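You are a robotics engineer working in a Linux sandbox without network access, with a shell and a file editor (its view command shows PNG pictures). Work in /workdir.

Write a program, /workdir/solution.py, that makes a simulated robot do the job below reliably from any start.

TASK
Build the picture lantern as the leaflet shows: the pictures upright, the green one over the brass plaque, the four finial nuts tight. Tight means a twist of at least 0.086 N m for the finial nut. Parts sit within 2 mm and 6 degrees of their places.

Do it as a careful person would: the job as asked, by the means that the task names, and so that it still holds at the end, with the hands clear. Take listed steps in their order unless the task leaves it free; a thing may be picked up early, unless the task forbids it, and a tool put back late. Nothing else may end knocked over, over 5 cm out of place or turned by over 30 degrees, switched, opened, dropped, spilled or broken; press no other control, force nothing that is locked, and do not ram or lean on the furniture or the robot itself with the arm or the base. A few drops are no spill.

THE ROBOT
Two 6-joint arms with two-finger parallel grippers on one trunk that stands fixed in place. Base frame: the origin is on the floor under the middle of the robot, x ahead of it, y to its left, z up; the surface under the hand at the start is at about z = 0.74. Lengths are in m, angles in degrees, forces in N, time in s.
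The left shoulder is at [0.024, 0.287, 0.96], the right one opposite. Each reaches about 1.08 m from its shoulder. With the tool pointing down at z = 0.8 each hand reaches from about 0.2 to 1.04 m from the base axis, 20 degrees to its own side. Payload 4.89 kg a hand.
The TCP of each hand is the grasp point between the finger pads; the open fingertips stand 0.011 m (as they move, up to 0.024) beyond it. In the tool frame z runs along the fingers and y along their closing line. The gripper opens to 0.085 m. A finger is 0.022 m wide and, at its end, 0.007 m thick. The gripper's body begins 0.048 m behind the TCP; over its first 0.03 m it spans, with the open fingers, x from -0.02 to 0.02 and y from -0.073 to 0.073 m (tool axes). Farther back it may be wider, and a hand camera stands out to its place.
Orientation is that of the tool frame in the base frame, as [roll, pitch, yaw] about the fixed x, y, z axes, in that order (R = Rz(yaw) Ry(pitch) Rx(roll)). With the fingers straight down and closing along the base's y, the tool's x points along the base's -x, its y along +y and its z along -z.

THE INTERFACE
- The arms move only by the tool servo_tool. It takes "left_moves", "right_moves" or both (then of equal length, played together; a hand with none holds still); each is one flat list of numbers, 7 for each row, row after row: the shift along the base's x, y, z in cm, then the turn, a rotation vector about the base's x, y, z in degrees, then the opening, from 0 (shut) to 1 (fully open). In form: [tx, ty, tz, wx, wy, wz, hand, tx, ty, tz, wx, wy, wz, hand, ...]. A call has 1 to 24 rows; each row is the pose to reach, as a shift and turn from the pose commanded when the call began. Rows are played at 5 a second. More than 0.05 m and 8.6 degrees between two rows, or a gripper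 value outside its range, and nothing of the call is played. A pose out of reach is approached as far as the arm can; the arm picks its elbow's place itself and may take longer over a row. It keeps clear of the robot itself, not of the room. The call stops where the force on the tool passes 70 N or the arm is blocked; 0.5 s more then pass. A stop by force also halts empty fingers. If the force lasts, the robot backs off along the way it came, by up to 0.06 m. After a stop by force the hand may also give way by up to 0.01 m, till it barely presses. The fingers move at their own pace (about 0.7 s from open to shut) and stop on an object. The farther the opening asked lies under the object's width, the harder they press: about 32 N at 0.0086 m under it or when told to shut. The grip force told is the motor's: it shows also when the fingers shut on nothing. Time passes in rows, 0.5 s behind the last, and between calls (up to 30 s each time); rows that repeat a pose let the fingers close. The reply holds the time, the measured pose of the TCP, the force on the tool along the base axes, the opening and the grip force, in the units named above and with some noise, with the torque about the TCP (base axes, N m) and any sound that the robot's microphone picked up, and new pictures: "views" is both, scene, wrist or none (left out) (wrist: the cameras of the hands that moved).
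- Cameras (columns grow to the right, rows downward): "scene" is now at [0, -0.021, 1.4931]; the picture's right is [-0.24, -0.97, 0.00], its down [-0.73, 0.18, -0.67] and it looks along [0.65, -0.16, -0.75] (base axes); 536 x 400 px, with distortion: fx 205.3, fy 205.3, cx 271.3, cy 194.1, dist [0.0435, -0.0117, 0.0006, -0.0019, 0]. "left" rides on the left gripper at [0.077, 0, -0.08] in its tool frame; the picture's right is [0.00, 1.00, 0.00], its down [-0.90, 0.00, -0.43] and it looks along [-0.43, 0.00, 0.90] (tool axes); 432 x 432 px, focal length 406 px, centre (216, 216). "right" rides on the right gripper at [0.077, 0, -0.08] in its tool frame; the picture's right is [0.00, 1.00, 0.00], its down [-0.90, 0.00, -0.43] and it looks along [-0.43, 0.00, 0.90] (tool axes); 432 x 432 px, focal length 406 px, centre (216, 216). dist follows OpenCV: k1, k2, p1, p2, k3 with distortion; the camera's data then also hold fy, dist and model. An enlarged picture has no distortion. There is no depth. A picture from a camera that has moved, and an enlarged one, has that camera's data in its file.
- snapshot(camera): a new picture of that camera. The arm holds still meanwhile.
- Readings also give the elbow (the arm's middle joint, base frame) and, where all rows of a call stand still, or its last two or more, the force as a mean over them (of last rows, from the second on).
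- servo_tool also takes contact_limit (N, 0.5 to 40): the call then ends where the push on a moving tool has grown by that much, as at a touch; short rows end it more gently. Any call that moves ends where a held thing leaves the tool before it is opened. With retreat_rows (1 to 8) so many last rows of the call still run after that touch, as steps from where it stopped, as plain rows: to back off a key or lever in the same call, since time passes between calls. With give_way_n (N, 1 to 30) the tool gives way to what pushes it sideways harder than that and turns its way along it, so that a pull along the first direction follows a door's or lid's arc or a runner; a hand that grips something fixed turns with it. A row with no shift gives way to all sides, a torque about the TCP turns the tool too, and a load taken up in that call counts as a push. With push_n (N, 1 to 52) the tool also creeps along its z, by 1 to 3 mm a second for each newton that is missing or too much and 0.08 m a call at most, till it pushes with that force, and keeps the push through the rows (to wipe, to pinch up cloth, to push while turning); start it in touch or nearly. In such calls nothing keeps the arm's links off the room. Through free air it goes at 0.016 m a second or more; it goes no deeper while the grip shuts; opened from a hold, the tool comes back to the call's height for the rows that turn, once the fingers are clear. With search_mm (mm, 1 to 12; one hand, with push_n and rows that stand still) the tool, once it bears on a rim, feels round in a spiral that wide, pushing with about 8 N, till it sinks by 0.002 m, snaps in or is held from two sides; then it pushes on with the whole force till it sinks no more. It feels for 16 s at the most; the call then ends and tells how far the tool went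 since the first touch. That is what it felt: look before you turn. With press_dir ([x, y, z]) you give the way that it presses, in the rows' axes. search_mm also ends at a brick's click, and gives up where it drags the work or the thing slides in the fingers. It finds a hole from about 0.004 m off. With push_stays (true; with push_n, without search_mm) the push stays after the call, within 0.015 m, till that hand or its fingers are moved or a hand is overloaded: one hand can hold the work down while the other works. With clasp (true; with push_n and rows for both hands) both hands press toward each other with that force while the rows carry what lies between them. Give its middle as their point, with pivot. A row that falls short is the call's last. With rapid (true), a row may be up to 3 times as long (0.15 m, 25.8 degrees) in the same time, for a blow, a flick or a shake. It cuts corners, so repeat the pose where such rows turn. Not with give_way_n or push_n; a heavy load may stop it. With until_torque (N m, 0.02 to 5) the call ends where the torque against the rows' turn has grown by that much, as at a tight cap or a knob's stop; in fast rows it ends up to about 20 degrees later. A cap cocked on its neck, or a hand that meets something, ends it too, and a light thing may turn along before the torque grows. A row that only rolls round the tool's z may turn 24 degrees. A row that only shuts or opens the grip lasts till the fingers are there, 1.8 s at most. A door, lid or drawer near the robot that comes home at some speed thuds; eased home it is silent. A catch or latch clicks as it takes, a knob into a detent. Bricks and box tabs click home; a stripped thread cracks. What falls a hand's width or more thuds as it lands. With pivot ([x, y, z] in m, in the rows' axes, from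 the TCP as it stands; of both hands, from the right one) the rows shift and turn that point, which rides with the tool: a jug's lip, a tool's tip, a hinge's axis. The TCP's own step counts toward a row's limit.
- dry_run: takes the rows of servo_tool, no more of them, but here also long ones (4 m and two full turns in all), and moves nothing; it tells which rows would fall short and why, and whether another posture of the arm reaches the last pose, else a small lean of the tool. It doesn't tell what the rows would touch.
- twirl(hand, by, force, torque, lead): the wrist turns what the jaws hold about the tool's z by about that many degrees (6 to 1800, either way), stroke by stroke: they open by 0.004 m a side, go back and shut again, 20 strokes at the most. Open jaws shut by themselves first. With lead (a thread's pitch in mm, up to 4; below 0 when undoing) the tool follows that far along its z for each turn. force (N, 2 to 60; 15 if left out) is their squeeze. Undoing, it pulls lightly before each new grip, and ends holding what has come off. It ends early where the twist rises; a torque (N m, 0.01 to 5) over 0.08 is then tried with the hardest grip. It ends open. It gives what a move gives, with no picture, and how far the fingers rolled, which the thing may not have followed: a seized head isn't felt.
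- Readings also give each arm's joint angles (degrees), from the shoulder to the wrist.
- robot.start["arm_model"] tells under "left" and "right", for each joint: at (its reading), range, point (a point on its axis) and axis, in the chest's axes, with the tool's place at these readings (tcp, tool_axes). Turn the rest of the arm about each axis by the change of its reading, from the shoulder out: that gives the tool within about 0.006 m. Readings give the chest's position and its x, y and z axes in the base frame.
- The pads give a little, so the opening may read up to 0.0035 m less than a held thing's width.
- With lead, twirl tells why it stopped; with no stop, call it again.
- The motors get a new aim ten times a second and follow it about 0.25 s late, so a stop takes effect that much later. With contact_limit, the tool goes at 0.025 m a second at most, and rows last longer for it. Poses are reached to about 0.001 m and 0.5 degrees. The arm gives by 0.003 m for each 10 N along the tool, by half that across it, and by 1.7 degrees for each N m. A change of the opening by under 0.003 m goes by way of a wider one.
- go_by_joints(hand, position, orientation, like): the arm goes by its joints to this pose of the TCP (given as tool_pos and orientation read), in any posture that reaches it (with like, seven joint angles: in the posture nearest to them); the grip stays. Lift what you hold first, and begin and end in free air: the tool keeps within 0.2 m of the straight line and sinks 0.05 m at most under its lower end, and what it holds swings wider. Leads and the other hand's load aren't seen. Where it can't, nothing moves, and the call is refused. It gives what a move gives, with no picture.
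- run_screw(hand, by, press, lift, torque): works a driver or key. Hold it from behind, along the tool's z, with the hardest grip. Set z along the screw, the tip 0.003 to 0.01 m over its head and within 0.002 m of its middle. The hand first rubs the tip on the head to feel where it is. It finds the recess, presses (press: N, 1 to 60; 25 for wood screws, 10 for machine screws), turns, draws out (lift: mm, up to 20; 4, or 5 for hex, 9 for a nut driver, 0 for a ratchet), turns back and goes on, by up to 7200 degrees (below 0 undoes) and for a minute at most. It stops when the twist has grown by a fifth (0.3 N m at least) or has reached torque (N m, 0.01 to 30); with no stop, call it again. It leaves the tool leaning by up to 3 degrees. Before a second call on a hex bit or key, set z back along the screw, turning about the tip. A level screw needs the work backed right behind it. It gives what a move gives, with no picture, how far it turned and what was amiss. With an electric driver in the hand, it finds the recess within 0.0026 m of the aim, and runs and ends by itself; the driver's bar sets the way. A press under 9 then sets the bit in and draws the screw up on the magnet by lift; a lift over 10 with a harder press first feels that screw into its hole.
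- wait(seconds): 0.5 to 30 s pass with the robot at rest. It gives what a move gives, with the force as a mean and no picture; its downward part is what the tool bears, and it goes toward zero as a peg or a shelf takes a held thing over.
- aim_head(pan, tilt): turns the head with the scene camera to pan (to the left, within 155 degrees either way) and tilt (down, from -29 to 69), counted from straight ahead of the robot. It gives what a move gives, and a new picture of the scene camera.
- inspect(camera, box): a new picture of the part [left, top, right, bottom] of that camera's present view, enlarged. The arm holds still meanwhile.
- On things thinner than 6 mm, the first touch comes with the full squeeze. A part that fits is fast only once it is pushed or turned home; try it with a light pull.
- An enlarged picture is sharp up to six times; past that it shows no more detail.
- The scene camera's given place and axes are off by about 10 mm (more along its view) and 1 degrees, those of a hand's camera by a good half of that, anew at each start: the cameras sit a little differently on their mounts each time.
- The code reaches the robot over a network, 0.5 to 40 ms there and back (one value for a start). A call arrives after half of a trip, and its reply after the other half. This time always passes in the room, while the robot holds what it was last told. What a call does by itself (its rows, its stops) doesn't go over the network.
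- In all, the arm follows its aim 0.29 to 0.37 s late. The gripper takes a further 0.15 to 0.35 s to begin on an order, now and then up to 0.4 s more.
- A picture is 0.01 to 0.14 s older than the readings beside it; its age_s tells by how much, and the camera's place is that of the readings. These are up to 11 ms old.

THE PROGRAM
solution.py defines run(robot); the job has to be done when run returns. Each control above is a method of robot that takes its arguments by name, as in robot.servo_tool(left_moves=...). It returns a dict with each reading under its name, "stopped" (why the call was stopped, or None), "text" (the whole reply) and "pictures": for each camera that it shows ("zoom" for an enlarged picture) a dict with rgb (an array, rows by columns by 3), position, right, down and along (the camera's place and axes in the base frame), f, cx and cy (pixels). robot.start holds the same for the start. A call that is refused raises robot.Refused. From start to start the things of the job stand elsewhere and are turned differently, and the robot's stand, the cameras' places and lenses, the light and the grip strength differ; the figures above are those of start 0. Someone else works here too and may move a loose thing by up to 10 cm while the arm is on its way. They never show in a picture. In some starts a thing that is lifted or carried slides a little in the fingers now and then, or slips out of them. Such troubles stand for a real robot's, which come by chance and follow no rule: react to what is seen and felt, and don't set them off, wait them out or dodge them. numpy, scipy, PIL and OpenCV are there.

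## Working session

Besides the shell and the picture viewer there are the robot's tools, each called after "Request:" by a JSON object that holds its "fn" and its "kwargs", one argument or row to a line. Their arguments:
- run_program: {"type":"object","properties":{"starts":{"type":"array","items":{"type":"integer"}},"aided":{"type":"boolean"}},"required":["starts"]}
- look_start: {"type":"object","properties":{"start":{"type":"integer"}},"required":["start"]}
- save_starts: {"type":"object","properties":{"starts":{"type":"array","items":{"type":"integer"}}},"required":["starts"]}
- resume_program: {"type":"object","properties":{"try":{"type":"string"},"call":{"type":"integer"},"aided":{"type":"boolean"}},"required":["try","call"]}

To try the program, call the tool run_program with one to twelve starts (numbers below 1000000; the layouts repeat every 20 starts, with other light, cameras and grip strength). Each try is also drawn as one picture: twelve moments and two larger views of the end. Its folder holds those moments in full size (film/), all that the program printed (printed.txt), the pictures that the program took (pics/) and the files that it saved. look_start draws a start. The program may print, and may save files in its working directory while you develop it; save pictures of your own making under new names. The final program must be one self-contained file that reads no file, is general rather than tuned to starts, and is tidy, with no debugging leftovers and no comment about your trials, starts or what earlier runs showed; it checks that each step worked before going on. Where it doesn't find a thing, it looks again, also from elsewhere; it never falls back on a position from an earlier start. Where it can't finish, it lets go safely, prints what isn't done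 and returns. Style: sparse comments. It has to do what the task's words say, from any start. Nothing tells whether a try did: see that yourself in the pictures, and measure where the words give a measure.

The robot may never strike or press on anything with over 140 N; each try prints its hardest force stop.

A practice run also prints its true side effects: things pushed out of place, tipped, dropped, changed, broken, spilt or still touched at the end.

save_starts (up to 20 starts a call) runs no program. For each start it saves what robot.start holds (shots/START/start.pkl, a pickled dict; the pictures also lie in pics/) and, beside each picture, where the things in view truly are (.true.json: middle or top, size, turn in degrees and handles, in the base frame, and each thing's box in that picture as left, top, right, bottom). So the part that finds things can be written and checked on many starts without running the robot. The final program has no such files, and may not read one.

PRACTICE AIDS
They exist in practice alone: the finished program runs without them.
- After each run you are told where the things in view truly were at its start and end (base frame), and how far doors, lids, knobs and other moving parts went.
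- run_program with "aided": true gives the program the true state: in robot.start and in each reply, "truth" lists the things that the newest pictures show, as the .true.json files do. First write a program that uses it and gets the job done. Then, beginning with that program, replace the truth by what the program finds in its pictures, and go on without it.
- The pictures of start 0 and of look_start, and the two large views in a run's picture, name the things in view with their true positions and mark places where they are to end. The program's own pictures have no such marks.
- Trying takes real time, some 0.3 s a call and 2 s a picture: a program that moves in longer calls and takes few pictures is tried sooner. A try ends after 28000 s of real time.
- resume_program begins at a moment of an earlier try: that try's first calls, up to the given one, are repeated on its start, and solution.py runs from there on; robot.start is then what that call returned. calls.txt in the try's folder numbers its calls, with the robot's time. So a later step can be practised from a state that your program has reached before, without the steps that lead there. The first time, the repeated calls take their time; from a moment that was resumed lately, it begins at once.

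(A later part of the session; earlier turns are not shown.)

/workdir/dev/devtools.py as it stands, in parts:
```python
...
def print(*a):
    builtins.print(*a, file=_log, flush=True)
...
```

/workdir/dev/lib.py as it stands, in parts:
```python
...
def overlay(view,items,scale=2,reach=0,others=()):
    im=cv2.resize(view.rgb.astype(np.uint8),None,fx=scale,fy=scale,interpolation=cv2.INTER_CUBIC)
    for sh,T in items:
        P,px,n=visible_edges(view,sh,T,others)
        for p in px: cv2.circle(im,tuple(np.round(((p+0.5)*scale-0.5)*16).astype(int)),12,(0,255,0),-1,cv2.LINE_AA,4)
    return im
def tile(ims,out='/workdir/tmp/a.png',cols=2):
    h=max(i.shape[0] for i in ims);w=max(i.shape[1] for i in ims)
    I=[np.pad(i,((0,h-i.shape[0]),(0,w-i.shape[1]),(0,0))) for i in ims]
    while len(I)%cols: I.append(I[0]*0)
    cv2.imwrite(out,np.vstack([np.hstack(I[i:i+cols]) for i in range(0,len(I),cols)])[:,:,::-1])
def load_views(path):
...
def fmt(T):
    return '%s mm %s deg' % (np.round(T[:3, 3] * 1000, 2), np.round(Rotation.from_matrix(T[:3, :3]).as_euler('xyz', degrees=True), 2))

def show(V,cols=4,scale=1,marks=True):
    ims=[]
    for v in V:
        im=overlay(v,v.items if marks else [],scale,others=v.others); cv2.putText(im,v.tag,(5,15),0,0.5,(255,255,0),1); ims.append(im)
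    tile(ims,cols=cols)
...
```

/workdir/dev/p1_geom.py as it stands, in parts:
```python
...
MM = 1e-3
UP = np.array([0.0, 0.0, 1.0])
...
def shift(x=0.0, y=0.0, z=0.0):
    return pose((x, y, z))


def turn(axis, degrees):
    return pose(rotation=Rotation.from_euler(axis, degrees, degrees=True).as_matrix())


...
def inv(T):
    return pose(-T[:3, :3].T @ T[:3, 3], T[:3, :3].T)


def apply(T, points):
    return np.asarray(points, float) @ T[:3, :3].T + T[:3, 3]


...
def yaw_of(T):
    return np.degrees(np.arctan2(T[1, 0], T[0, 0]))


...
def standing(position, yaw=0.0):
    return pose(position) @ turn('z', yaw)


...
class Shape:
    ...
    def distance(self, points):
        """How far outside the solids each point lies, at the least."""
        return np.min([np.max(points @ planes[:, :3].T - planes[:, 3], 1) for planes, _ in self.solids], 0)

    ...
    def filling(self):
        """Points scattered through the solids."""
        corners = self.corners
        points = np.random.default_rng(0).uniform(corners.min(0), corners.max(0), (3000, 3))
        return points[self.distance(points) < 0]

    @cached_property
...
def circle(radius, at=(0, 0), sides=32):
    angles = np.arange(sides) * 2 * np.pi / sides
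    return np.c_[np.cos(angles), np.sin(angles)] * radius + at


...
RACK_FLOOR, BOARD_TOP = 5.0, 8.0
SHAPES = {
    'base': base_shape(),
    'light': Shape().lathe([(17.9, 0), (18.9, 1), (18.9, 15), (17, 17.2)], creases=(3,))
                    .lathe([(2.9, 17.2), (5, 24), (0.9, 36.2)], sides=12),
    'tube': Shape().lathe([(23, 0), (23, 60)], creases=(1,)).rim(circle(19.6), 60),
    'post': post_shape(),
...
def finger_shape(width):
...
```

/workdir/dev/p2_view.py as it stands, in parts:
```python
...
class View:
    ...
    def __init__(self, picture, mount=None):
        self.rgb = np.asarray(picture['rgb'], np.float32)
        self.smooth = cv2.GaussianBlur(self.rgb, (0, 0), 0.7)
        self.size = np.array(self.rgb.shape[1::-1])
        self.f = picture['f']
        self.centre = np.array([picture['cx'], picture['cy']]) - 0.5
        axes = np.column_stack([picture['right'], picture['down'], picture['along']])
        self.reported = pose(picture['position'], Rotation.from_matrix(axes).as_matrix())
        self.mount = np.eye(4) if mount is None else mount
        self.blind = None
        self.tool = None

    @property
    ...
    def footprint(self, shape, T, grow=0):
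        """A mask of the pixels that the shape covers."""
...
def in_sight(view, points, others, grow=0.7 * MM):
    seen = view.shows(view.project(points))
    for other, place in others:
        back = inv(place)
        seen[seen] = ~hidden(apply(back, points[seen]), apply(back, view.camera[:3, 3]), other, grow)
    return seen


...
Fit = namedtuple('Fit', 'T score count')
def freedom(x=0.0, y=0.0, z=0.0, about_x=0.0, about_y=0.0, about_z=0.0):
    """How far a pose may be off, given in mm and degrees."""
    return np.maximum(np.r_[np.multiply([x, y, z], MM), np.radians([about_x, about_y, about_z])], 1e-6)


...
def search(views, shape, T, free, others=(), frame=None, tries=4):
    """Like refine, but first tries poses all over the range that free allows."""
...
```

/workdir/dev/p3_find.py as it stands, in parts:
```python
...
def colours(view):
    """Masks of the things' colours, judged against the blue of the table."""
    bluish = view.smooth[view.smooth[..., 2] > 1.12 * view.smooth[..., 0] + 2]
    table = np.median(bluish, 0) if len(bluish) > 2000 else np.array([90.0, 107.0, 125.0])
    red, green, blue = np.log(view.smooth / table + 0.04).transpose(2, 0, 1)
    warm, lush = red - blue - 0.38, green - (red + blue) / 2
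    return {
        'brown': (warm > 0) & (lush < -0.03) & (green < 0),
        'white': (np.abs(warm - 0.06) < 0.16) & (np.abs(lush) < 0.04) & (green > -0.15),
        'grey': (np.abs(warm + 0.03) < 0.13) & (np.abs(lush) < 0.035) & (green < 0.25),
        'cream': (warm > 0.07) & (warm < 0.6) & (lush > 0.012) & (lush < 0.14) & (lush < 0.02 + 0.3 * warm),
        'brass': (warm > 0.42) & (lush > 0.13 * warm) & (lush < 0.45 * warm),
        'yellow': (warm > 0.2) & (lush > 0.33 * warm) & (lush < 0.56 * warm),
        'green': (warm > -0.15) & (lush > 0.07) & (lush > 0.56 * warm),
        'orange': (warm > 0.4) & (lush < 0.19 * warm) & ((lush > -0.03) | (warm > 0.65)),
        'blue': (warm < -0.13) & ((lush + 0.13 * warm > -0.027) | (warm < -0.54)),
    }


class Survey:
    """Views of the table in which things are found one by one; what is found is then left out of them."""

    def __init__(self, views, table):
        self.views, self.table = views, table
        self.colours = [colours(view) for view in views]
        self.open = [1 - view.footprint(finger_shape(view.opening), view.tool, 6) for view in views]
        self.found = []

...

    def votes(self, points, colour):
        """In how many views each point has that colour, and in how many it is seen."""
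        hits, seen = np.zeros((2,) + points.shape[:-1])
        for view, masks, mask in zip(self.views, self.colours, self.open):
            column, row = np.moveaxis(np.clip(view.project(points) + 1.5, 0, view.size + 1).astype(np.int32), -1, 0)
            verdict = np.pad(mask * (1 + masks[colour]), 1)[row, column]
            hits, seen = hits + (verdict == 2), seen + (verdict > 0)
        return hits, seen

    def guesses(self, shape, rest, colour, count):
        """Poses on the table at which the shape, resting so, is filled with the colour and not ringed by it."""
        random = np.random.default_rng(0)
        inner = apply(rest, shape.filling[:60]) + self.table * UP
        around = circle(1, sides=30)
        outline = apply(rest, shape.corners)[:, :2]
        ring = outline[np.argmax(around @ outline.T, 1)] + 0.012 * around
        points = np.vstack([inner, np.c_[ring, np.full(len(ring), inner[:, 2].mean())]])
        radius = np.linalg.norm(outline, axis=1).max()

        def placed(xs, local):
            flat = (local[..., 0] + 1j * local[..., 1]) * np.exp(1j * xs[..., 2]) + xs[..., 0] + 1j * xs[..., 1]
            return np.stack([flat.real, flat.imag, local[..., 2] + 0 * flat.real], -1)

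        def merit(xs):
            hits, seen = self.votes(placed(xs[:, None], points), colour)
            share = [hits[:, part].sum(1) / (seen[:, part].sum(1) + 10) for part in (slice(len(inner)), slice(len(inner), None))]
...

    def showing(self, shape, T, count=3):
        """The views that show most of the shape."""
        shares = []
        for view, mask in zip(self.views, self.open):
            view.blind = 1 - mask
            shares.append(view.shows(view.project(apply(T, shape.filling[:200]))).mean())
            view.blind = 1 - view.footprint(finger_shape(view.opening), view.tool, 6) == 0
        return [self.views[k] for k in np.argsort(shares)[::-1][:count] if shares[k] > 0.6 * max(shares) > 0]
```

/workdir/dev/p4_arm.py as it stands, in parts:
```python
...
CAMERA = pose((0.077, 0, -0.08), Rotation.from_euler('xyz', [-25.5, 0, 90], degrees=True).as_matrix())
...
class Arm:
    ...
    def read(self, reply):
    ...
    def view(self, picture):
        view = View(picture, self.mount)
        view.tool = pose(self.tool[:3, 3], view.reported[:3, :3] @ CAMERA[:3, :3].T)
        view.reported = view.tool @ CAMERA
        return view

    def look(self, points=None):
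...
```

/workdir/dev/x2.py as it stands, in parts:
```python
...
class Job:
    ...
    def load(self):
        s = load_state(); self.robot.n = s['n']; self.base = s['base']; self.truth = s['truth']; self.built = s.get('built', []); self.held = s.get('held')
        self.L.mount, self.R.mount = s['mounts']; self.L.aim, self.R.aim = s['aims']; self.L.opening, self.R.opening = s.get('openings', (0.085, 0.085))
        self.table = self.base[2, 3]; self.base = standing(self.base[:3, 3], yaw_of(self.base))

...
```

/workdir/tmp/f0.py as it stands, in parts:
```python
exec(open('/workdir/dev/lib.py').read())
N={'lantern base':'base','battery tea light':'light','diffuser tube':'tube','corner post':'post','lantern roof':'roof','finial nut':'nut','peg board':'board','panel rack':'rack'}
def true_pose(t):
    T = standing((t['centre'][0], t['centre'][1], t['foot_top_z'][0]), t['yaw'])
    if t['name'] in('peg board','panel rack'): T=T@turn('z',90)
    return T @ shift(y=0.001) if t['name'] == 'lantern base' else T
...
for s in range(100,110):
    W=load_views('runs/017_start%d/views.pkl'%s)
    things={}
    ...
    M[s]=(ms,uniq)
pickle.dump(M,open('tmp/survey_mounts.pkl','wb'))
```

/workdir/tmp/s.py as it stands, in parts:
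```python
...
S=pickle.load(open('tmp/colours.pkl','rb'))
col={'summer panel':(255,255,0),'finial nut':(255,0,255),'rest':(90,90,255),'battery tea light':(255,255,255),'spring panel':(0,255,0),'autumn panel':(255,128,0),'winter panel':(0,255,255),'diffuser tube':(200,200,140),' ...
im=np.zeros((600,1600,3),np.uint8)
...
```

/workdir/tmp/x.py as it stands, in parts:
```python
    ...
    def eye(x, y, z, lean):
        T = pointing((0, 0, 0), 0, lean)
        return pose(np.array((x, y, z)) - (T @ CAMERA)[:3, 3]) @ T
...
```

```bash
cd /workdir && python3 - <<'E'
s=open('dev/p3_find.py').read()
a=s.index('class Survey'); b=s.index('    def votes')
s=s[:a]+'''class Thing:
    def __init__(self, kind, colour, T):
        self.kind, self.colour, self.T = kind, colour, T
        self.shape = SHAPES[kind]

    def __str__(self):
        return f'{self.colour} {self.kind}' if self.kind == 'panel' else self.kind


class Survey:
    """Views of the table in which things are found one by one; what is found is then left out of them."""

    def __init__(self, views, table):
        self.views, self.table = views, table
        self.colours = [colours(view) for view in views]
        for view in views:
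            view.blind = view.footprint(view.fingers, view.tool, 6)
        self.open = [1 - view.blind for view in views]
        self.taken = []

    def take(self, shape, T):
        self.taken.append((shape, T))
        for view, mask in zip(self.views, self.open):
            mask &= 1 - view.footprint(shape, T, 2)

'''+s[b:]
a=s.index('    def showing')
s=s[:a]+'''    def confirm(self, shape, T, colour, slack):
        """The edge fit near T in the views that show the place best, scored by edges and colour together."""
        points = apply(T, shape.filling[:200])
        shares = np.array([in_sight(view, points, self.taken).mean() for view in self.views])
        views = [self.views[k] for k in np.argsort(-shares)[:3] if shares[k] > 0.7 * shares.max()]
        fit = search(views, shape, T, slack, self.taken, standing(points.mean(0), yaw_of(T)), tries=2)
        hits, seen = self.votes(apply(fit.T, shape.filling[:200]), colour)
        return Fit(fit.T, fit.score * min(1, 2 * hits.sum() / (seen.sum() + 40)) * min(1, fit.count / 12), fit.count)

    def find(self, kind, colour, rests, count=1, slack=5):
        shape = SHAPES[kind]
        free = freedom(slack, slack, 0.5, 2 * (kind == 'panel'), 0, 10)
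        fits = [self.confirm(shape, T, colour, free) for rest in rests for T in self.guesses(shape, rest, colour, count + 2)]
        self.debug = fits
        found = []
        for fit in sorted(fits, key=lambda fit: -fit.score):
            points = apply(fit.T, shape.filling[:200])
            free_space = all(np.mean(other.distance(apply(inv(T), points)) < 0) < 0.25 for other, T in self.taken)
            if fit.score > 0.42 and free_space and len(found) < count:
                found.append(Thing(kind, colour, fit.T))
                found[-1].score = fit.score
                self.take(shape, fit.T)
        return found


def resting(kind):
    return [shift(z={'panel': RACK_FLOOR, 'post': BOARD_TOP}.get(kind, 0) * MM)]


STOCK = [('leaflet', 'white', 1), ('base', 'brown', 1), ('roof', 'brown', 1), ('panel', 'yellow', 1), ('panel', 'orange', 1),
         ('panel', 'green', 1), ('panel', 'blue', 1), ('post', 'brown', 4), ('tube', 'cream', 1), ('light', 'white', 1),
         ('nut', 'brass', 4), ('rack', 'grey', 1), ('board', 'grey', 1)]
'''
open('dev/p3_find.py','w').write(s)
s=open('dev/p2_view.py').read()
s=s.replace("        self.tool = None\n","        self.tool = self.fingers = None\n")
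open('dev/p2_view.py','w').write(s)
s=open('dev/p4_arm.py').read()
s=s.replace("        view.reported = view.tool @ CAMERA\n","        view.reported = view.tool @ CAMERA\n        view.fingers = finger_shape(self.width / MM)\n")
open('dev/p4_arm.py','w').write(s)
E
cat > tmp/f1.py <<'E'
exec(open('/workdir/dev/lib.py').read())
N={'lantern base':'base','battery tea light':'light','diffuser tube':'tube','corner post':'post','lantern roof':'roof','finial nut':'nut','peg board':'board','panel rack':'rack','summer panel':'yellow panel','winter panel':'blue panel','spring panel':'green panel','autumn panel':'orange panel'}
def true_pose(t):
    T = standing((t['centre'][0], t['centre'][1], t['foot_top_z'][0]), t['yaw'])
    if t['name'] in('peg board','panel rack'): T=T@turn('z',90)
    return T @ shift(y=0.001) if t['name'] == 'lantern base' else T
M=pickle.load(open('tmp/survey_mounts.pkl','rb'))
for s in map(int,sys.argv[1:]):
    W=load_views('runs/017_start%d/views.pkl'%s); ms,uniq=M[s]
    for i,v in enumerate(W): v.mount=ms[i//4]; v.fingers=finger_shape(85)
    t0=time.time(); S=Survey(W,0.74); line=[]
    for kind,colour,n in STOCK:
        found=S.find(kind,colour,resting(kind),n)
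        name=colour+' '+kind if kind=='panel' else kind
        tr=[true_pose(t) for t in uniq if N.get(t['name'])==name]
        err=lambda T: min([np.linalg.norm((T-X)[:3,3])*1000 for X in tr]+[999])
        bad=[f.score for f in S.debug if err(f.T)>6 and tr]
        line.append('%s %s%s |%.2f'%(name.split()[0],'MISSING ' if len(found)<n else '',' '.join('%.2f'%t.score+('(%.0f)'%err(t.T) if 2.5<err(t.T)<999 else '') for t in found),max(bad+[0])))
    print(s,'%.0fs'%(time.time()-t0),'; '.join(line))
    for v in W: v.items=S.taken; v.others=S.taken
    show(W)
E
time python3 tmp/f1.py 101 102 100
```

```text
101 7s leaflet MISSING  |0.00; base 0.84 |0.19; roof 0.76 |0.26; yellow 0.78 |0.58; orange 0.77 |0.63; green 0.74 |0.67; blue 0.76 |0.66; post 0.76 0.74 0.72 0.63 |0.46; tube 0.84 |0.14; light 0.60 |0.31; nut 0.80 0.75 0.73 0.73 |0.00; rack 0.62 |0.00; board 0.82 |0.00
102 6s leaflet MISSING  |0.00; base 0.87 |0.22; roof 0.79 |0.30; yellow 0.61 |0.53; orange 0.78(14) |0.78; green 0.78 |0.55; blue 0.73 |0.35; post 0.82 0.81 0.72 0.57(8) |0.59; tube MISSING  |0.23; light 0.67 |0.26; nut 0.78 0.76 0.73 0.72 |0.48; rack 0.65 |0.00; board 0.90 |0.00
100 6s leaflet MISSING  |0.00; base 0.85 |0.20; roof 0.72 |0.00; yellow 0.71 |0.55; orange 0.74 |0.58; green 0.77 |0.65; blue 0.68(8) |0.68; post 0.80 0.75 0.74 0.73 |0.54; tube 0.94 |0.14; light 0.62 |0.25; nut 0.77 0.77 0.77 0.71 |0.63; rack 0.58 |0.00; board 0.87 |0.00
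real	0m20.767s
user	0m33.868s
sys	0m0.410s
```

View /workdir/tmp/a.png

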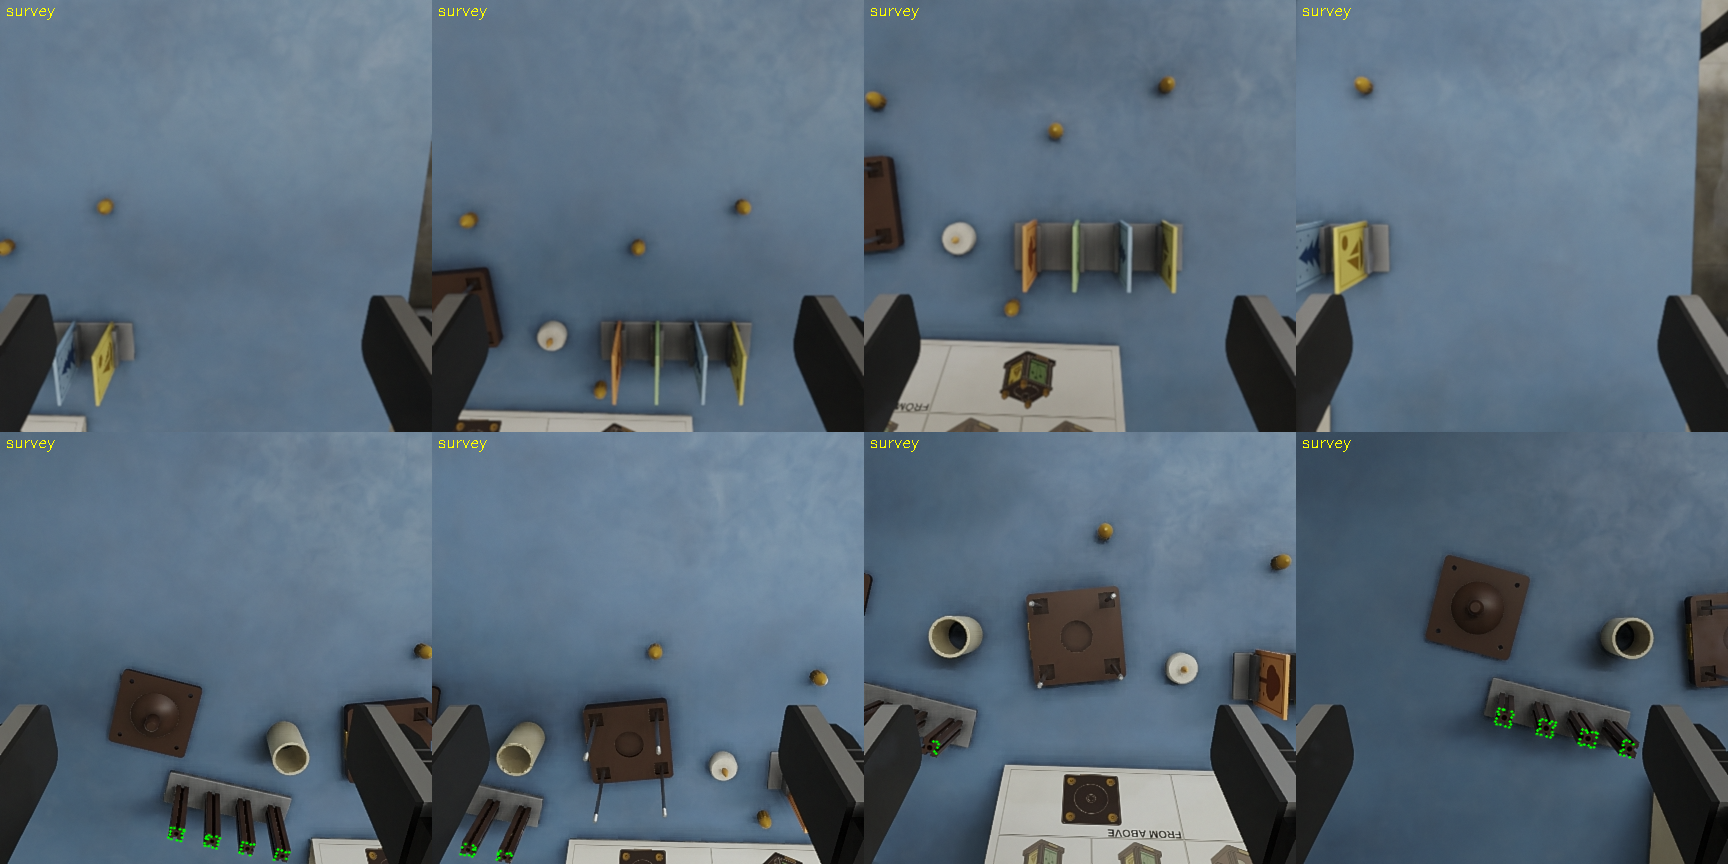

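```bash
cd /workdir && cat > tmp/f2.py <<'E'
exec(open('/workdir/dev/lib.py').read())
M=pickle.load(open('tmp/survey_mounts.pkl','rb'))
C={'white':(255,255,255),'grey':(120,120,120),'cream':(220,200,120),'brown':(140,60,30),'brass':(255,0,255),'yellow':(255,255,0),'green':(0,255,0),'orange':(255,128,0),'blue':(0,255,255)}
ims=[]
for s,i in ((102,2),(102,6),(102,5),(105,6),(108,2),(109,6)):
    v=load_views('runs/017_start%d/views.pkl'%s)[i]
    im=np.zeros((432,432,3),np.uint8); m=colours(v)
    for k in ['grey','white','cream','brown','orange','yellow','brass','green','blue']: im[m[k]]=C[k]
    ims+=[v.rgb.astype(np.uint8),im]
tile(ims,cols=4)
E
python3 tmp/f2.py
```

```text
(no output)
```

View /workdir/tmp/a.png

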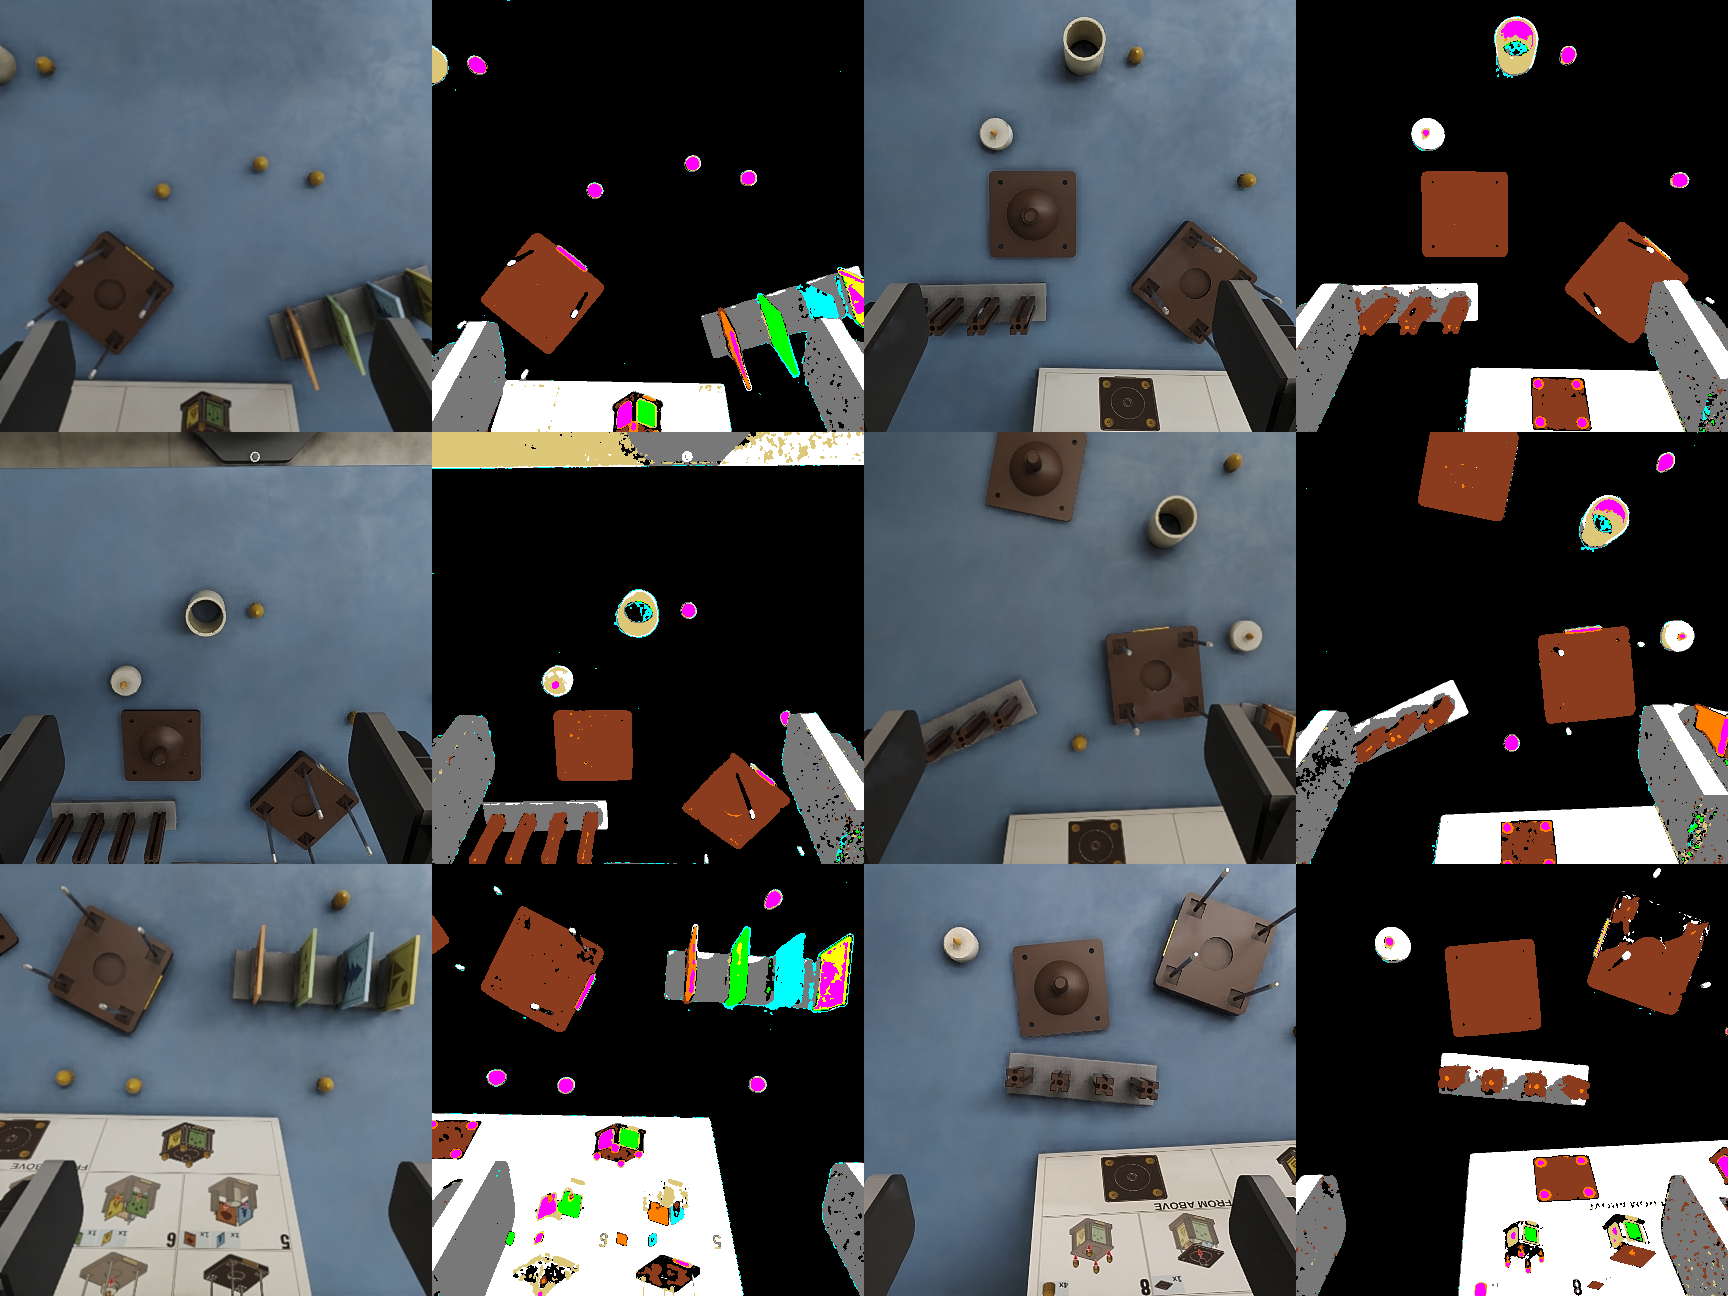

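```bash
cd /workdir && python3 - <<'E'
s=open('dev/p3_find.py').read()
s=s.replace("'brown': (warm > 0) & (lush < -0.03) & (green < 0),","'brown': (warm > 0) & (lush < -0.02) & (green < 0.3),")
s=s.replace("'cream': (warm > 0.07) & (warm < 0.6) & (lush > 0.012) & (lush < 0.14) & (lush < 0.02 + 0.3 * warm),",
            "'cream': (warm > 0.05) & (lush > 0.008) & (lush < 0.02 + 0.25 * warm) & (warm < 0.7) | (green < -1.2) & (lush > -0.03),")
s=s.replace('''        inner = apply(rest, shape.filling[:60]) + self.table * UP
        around = circle(1, sides=30)
        outline = apply(rest, shape.corners)[:, :2]
        ring = outline[np.argmax(around @ outline.T, 1)] + 0.012 * around
        points = np.vstack([inner, np.c_[ring, np.full(len(ring), inner[:, 2].mean())]])
''','''        inner = apply(rest, shape.filling[:80]) + self.table * UP
        around = circle(1, sides=64)
        outline = apply(rest, shape.corners)[:, :2]
        ring = outline[np.argmax(around @ outline.T, 1)] + 0.008 * around
        along = np.cumsum(np.linalg.norm(ring - np.roll(ring, 1, 0), axis=1))
        ring = [np.interp(np.arange(40) / 40 * along[-1], along, column, period=along[-1]) for column in ring.T]
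        points = np.vstack([inner, np.column_stack(ring + [np.full(40, inner[:, 2].min())])])
''')
s=s.replace('''        return Fit(fit.T, fit.score * min(1, 2 * hits.sum() / (seen.sum() + 40)) * min(1, fit.count / 12), fit.count)''',
'''        return Fit(fit.T, fit.score * np.sqrt(hits.sum() / (seen.sum() + 40)) * min(1, fit.count / 12), fit.count)''')
s=s.replace("fit.score > 0.42","fit.score > 0.38")
open('dev/p3_find.py','w').write(s)
s=open('dev/p1_geom.py').read()
s=s.replace('''        """Points scattered through the solids."""
        corners = self.corners
        points = np.random.default_rng(0).uniform(corners.min(0), corners.max(0), (3000, 3))
        return points[self.distance(points) < 0]
''','''        """Points scattered through the solids, more of them toward the outside."""
        low, high = self.corners.min(0), self.corners.max(0)
        points = low + (high - low) * (0.02 + 0.96 * np.random.default_rng(0).beta(0.6, 0.6, (3000, 3)))
        return points[self.distance(points) < 0]
''')
open('dev/p1_geom.py','w').write(s)
E
sed -i 's/v.items=S.taken; v.others=S.taken/v.items=S.taken/' tmp/f1.py
time python3 tmp/f1.py 101 102 103 104 105 106 107 108 109 100
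```

```text
101 8s leaflet MISSING  |0.00; base 0.80 |0.37; roof 0.73 |0.18; yellow 0.71 |0.49; orange 0.67 |0.51; green 0.71 |0.55; blue 0.66 |0.55; post MISSING 0.69 0.68 0.56 |0.21; tube 0.80 |0.19; light 0.55 |0.25; nut 0.67 0.65 0.65 0.65 |0.00; rack 0.63 |0.00; board 0.69 |0.00
102 7s leaflet 0.48 |0.00; base 0.81 |0.21; roof 0.76 |0.25; yellow 0.48 |0.41; orange 0.69(3) |0.55; green 0.74 |0.51; blue 0.56 |0.24; post MISSING 0.76 0.75 0.57(11) |0.57; tube 0.86 |0.16; light 0.61 |0.22; nut 0.69 0.67 0.66 0.65 |0.45; rack 0.59 |0.00; board 0.72 |0.00
103 8s leaflet 0.42 |0.00; base 0.80 |0.16; roof 0.75 |0.00; yellow 0.62 |0.45; orange 0.80 |0.57; green 0.76 |0.54; blue 0.60(5) |0.44; post MISSING 0.59(6) 0.43(14) 0.42(11) |0.43; tube 0.83 |0.09; light 0.57 |0.23; nut 0.70 0.60 0.59 0.55 |0.00; rack 0.54 |0.42; board 0.66 |0.00
104 7s leaflet MISSING  |0.00; base 0.80 |0.12; roof 0.79 |0.00; yellow 0.73 |0.67; orange 0.74 |0.54; green 0.80 |0.55; blue 0.77 |0.57; post MISSING 0.78 0.55(6) |0.26; tube 0.84 |0.15; light 0.54 |0.10; nut 0.75 0.75 0.70 0.66 |0.00; rack 0.76 |0.00; board 0.65 |0.00
105 6s leaflet MISSING  |0.00; base 0.81 |0.18; roof 0.82 |0.22; yellow 0.76 |0.59; orange 0.76 |0.50; green 0.77(5) |0.76; blue 0.61 |0.45; post 0.75 0.71 0.69 0.68 |0.27; tube 0.81 |0.24; light 0.59 |0.13; nut 0.73 0.68 0.68 0.63 |0.40; rack 0.69 |0.00; board 0.82 |0.00
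106 6s leaflet 0.79 |0.00; base 0.78 |0.17; roof 0.76 |0.00; yellow 0.69 |0.51; orange 0.74 |0.43; green 0.68(3) |0.52; blue 0.56 |0.27; post 0.70 0.66 0.60 0.58 |0.44; tube 0.72 |0.17; light 0.54 |0.21; nut 0.67 0.62 0.56 0.50 |0.00; rack 0.66 |0.00; board 0.79 |0.00
107 7s leaflet 0.40 |0.00; base 0.81 |0.44; roof 0.80 |0.21; yellow 0.77(5) |0.45; orange 0.72(3) |0.54; green 0.78 |0.57; blue 0.68 |0.51; post MISSING 0.57(6) 0.46(6) |0.46; tube 0.83 |0.10; light 0.59 |0.21; nut 0.73 0.73 0.65 0.61 |0.00; rack 0.64 |0.00; board 0.66 |0.00
108 8s leaflet MISSING  |0.00; base 0.82 |0.37; roof 0.82 |0.00; yellow 0.69 |0.55; orange 0.68 |0.46; green 0.70 |0.57; blue 0.58 |0.39; post 0.75 0.73 0.71 0.71 |0.27; tube 0.88 |0.27; light 0.54 |0.18; nut 0.76 0.73 0.70 0.69 |0.00; rack 0.63 |0.49; board 0.85 |0.60
109 7s leaflet MISSING  |0.00; base 0.80 |0.34; roof 0.74 |0.00; yellow 0.79 |0.51; orange 0.69(3) |0.49; green 0.68(4) |0.55; blue 0.65(3) |0.55; post 0.79 0.75 0.70 0.49(4) |0.24; tube 0.78 |0.24; light 0.59 |0.21; nut 0.67 0.62 0.62 0.61 |0.45; rack 0.62 |0.00; board 0.76 |0.00
100 7s leaflet MISSING  |0.00; base 0.80 |0.16; roof 0.69 |0.26; yellow 0.65 |0.46; orange 0.70 |0.57; green 0.73 |0.60; blue 0.50(3) |0.33; post 0.74 0.69 0.68 0.66 |0.54; tube 0.88 |0.13; light 0.57 |0.21; nut 0.72 0.68 0.65 0.64 |0.43; rack 0.65 |0.00; board 0.77 |0.00
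real	1m12.575s
user	1m54.986s
sys	0m1.226s
```

View /workdir/tmp/a.png

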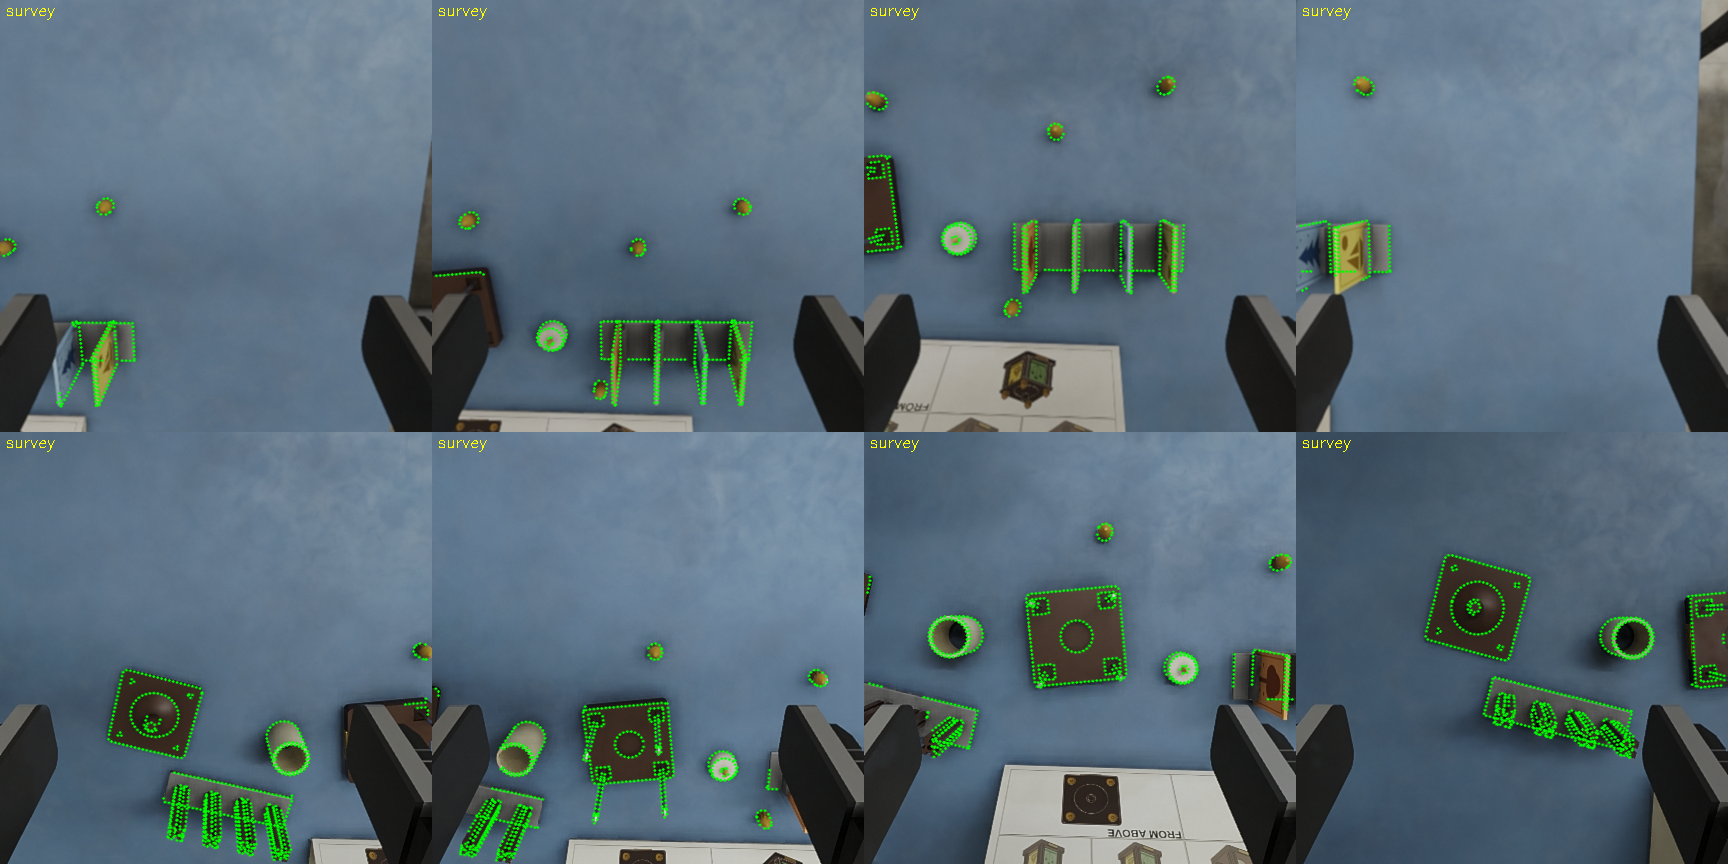

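```bash
cd /workdir && cat > tmp/f3.py <<'E'
exec(open('/workdir/dev/lib.py').read())
M=pickle.load(open('tmp/survey_mounts.pkl','rb'))
VV=[]
for s in (100,101,104,108):
    W=load_views('runs/017_start%d/views.pkl'%s); ms,uniq=M[s]
    for i,v in enumerate(W): v.mount=ms[i//4]; v.fingers=finger_shape(85)
    S=Survey(W,0.74); sh=SHAPES['leaflet']
    G=S.guesses(sh,np.eye(4),'white',3)
    for T in G:
        f=S.confirm(sh,T,'white',freedom(15,15,0.5,0,0,5)); print(s,fmt(T),fmt(f.T),f.score,f.count)
    for v in W: v.items=[(sh,G[0])]
    VV+=[W[2],W[3],W[6],W[7]]
ims=[cv2.resize(overlay(v,v.items,1),(360,360)) for v in VV]; tile(ims,cols=4)
E
python3 tmp/f3.py
```

```text
100 [1016.74   54.1   740.  ] mm [  0.     0.   118.38] deg [1035.57   46.77  740.02] mm [ -0.     0.   114.53] deg 0.1370274934817859 95
100 [1031.13   39.53  740.  ] mm [  0.     0.   112.62] deg [1052.44   29.66  740.01] mm [ -0.    -0.   105.92] deg 0.2437551280235309 44
100 [1038.6    11.95  740.  ] mm [ 0.    0.   99.79] deg [1059.39    4.93  739.98] mm [  0.     0.   102.22] deg 0.1796584364657299 100
101 [928.68 -21.37 740.  ] mm [   0.      0.   -115.26] deg [941.53 -28.73 739.93] mm [   0.      0.   -114.07] deg 0.15792943709732585 169
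101 [958.5   17.76 740.  ] mm [  0.     0.   -93.11] deg [962.84  35.94 740.09] mm [ -0.     0.   -91.59] deg 0.2606434886773547 159
101 [943.06   2.17 740.  ] mm [   0.      0.   -103.55] deg [958.71  -1.35 739.98] mm [   0.     -0.   -102.37] deg 0.2233263352892509 79
104 [1029.66  263.19  740.  ] mm [ 0.    0.   75.04] deg [1040.3   240.91  740.01] mm [-0.    0.   80.28] deg 0.1482745775639702 94
104 [1039.47  300.9   740.  ] mm [ 0.    0.   92.98] deg [1047.07  285.38  739.97] mm [-0.    0.   98.36] deg 0.21269792317691588 118
104 [1023.06  320.13  740.  ] mm [  0.     0.   101.13] deg [1042.76  314.62  740.  ] mm [ 0.   -0.   97.62] deg 0.21729003160039612 94
108 [907.01  63.81 740.  ] mm [  0.     0.   112.73] deg [925.56  60.6  740.  ] mm [ -0.     0.   114.86] deg 0.19392702208080023 97
108 [899.96  80.02 740.  ] mm [  0.     0.   118.91] deg [906.1   77.15 740.  ] mm [  0.    -0.   120.93] deg 0.2500861331679559 103
108 [938.35   6.45 740.  ] mm [ 0.    0.   90.17] deg [946.59  12.62 739.96] mm [-0.    0.   88.97] deg 0.3804944542131172 171
```

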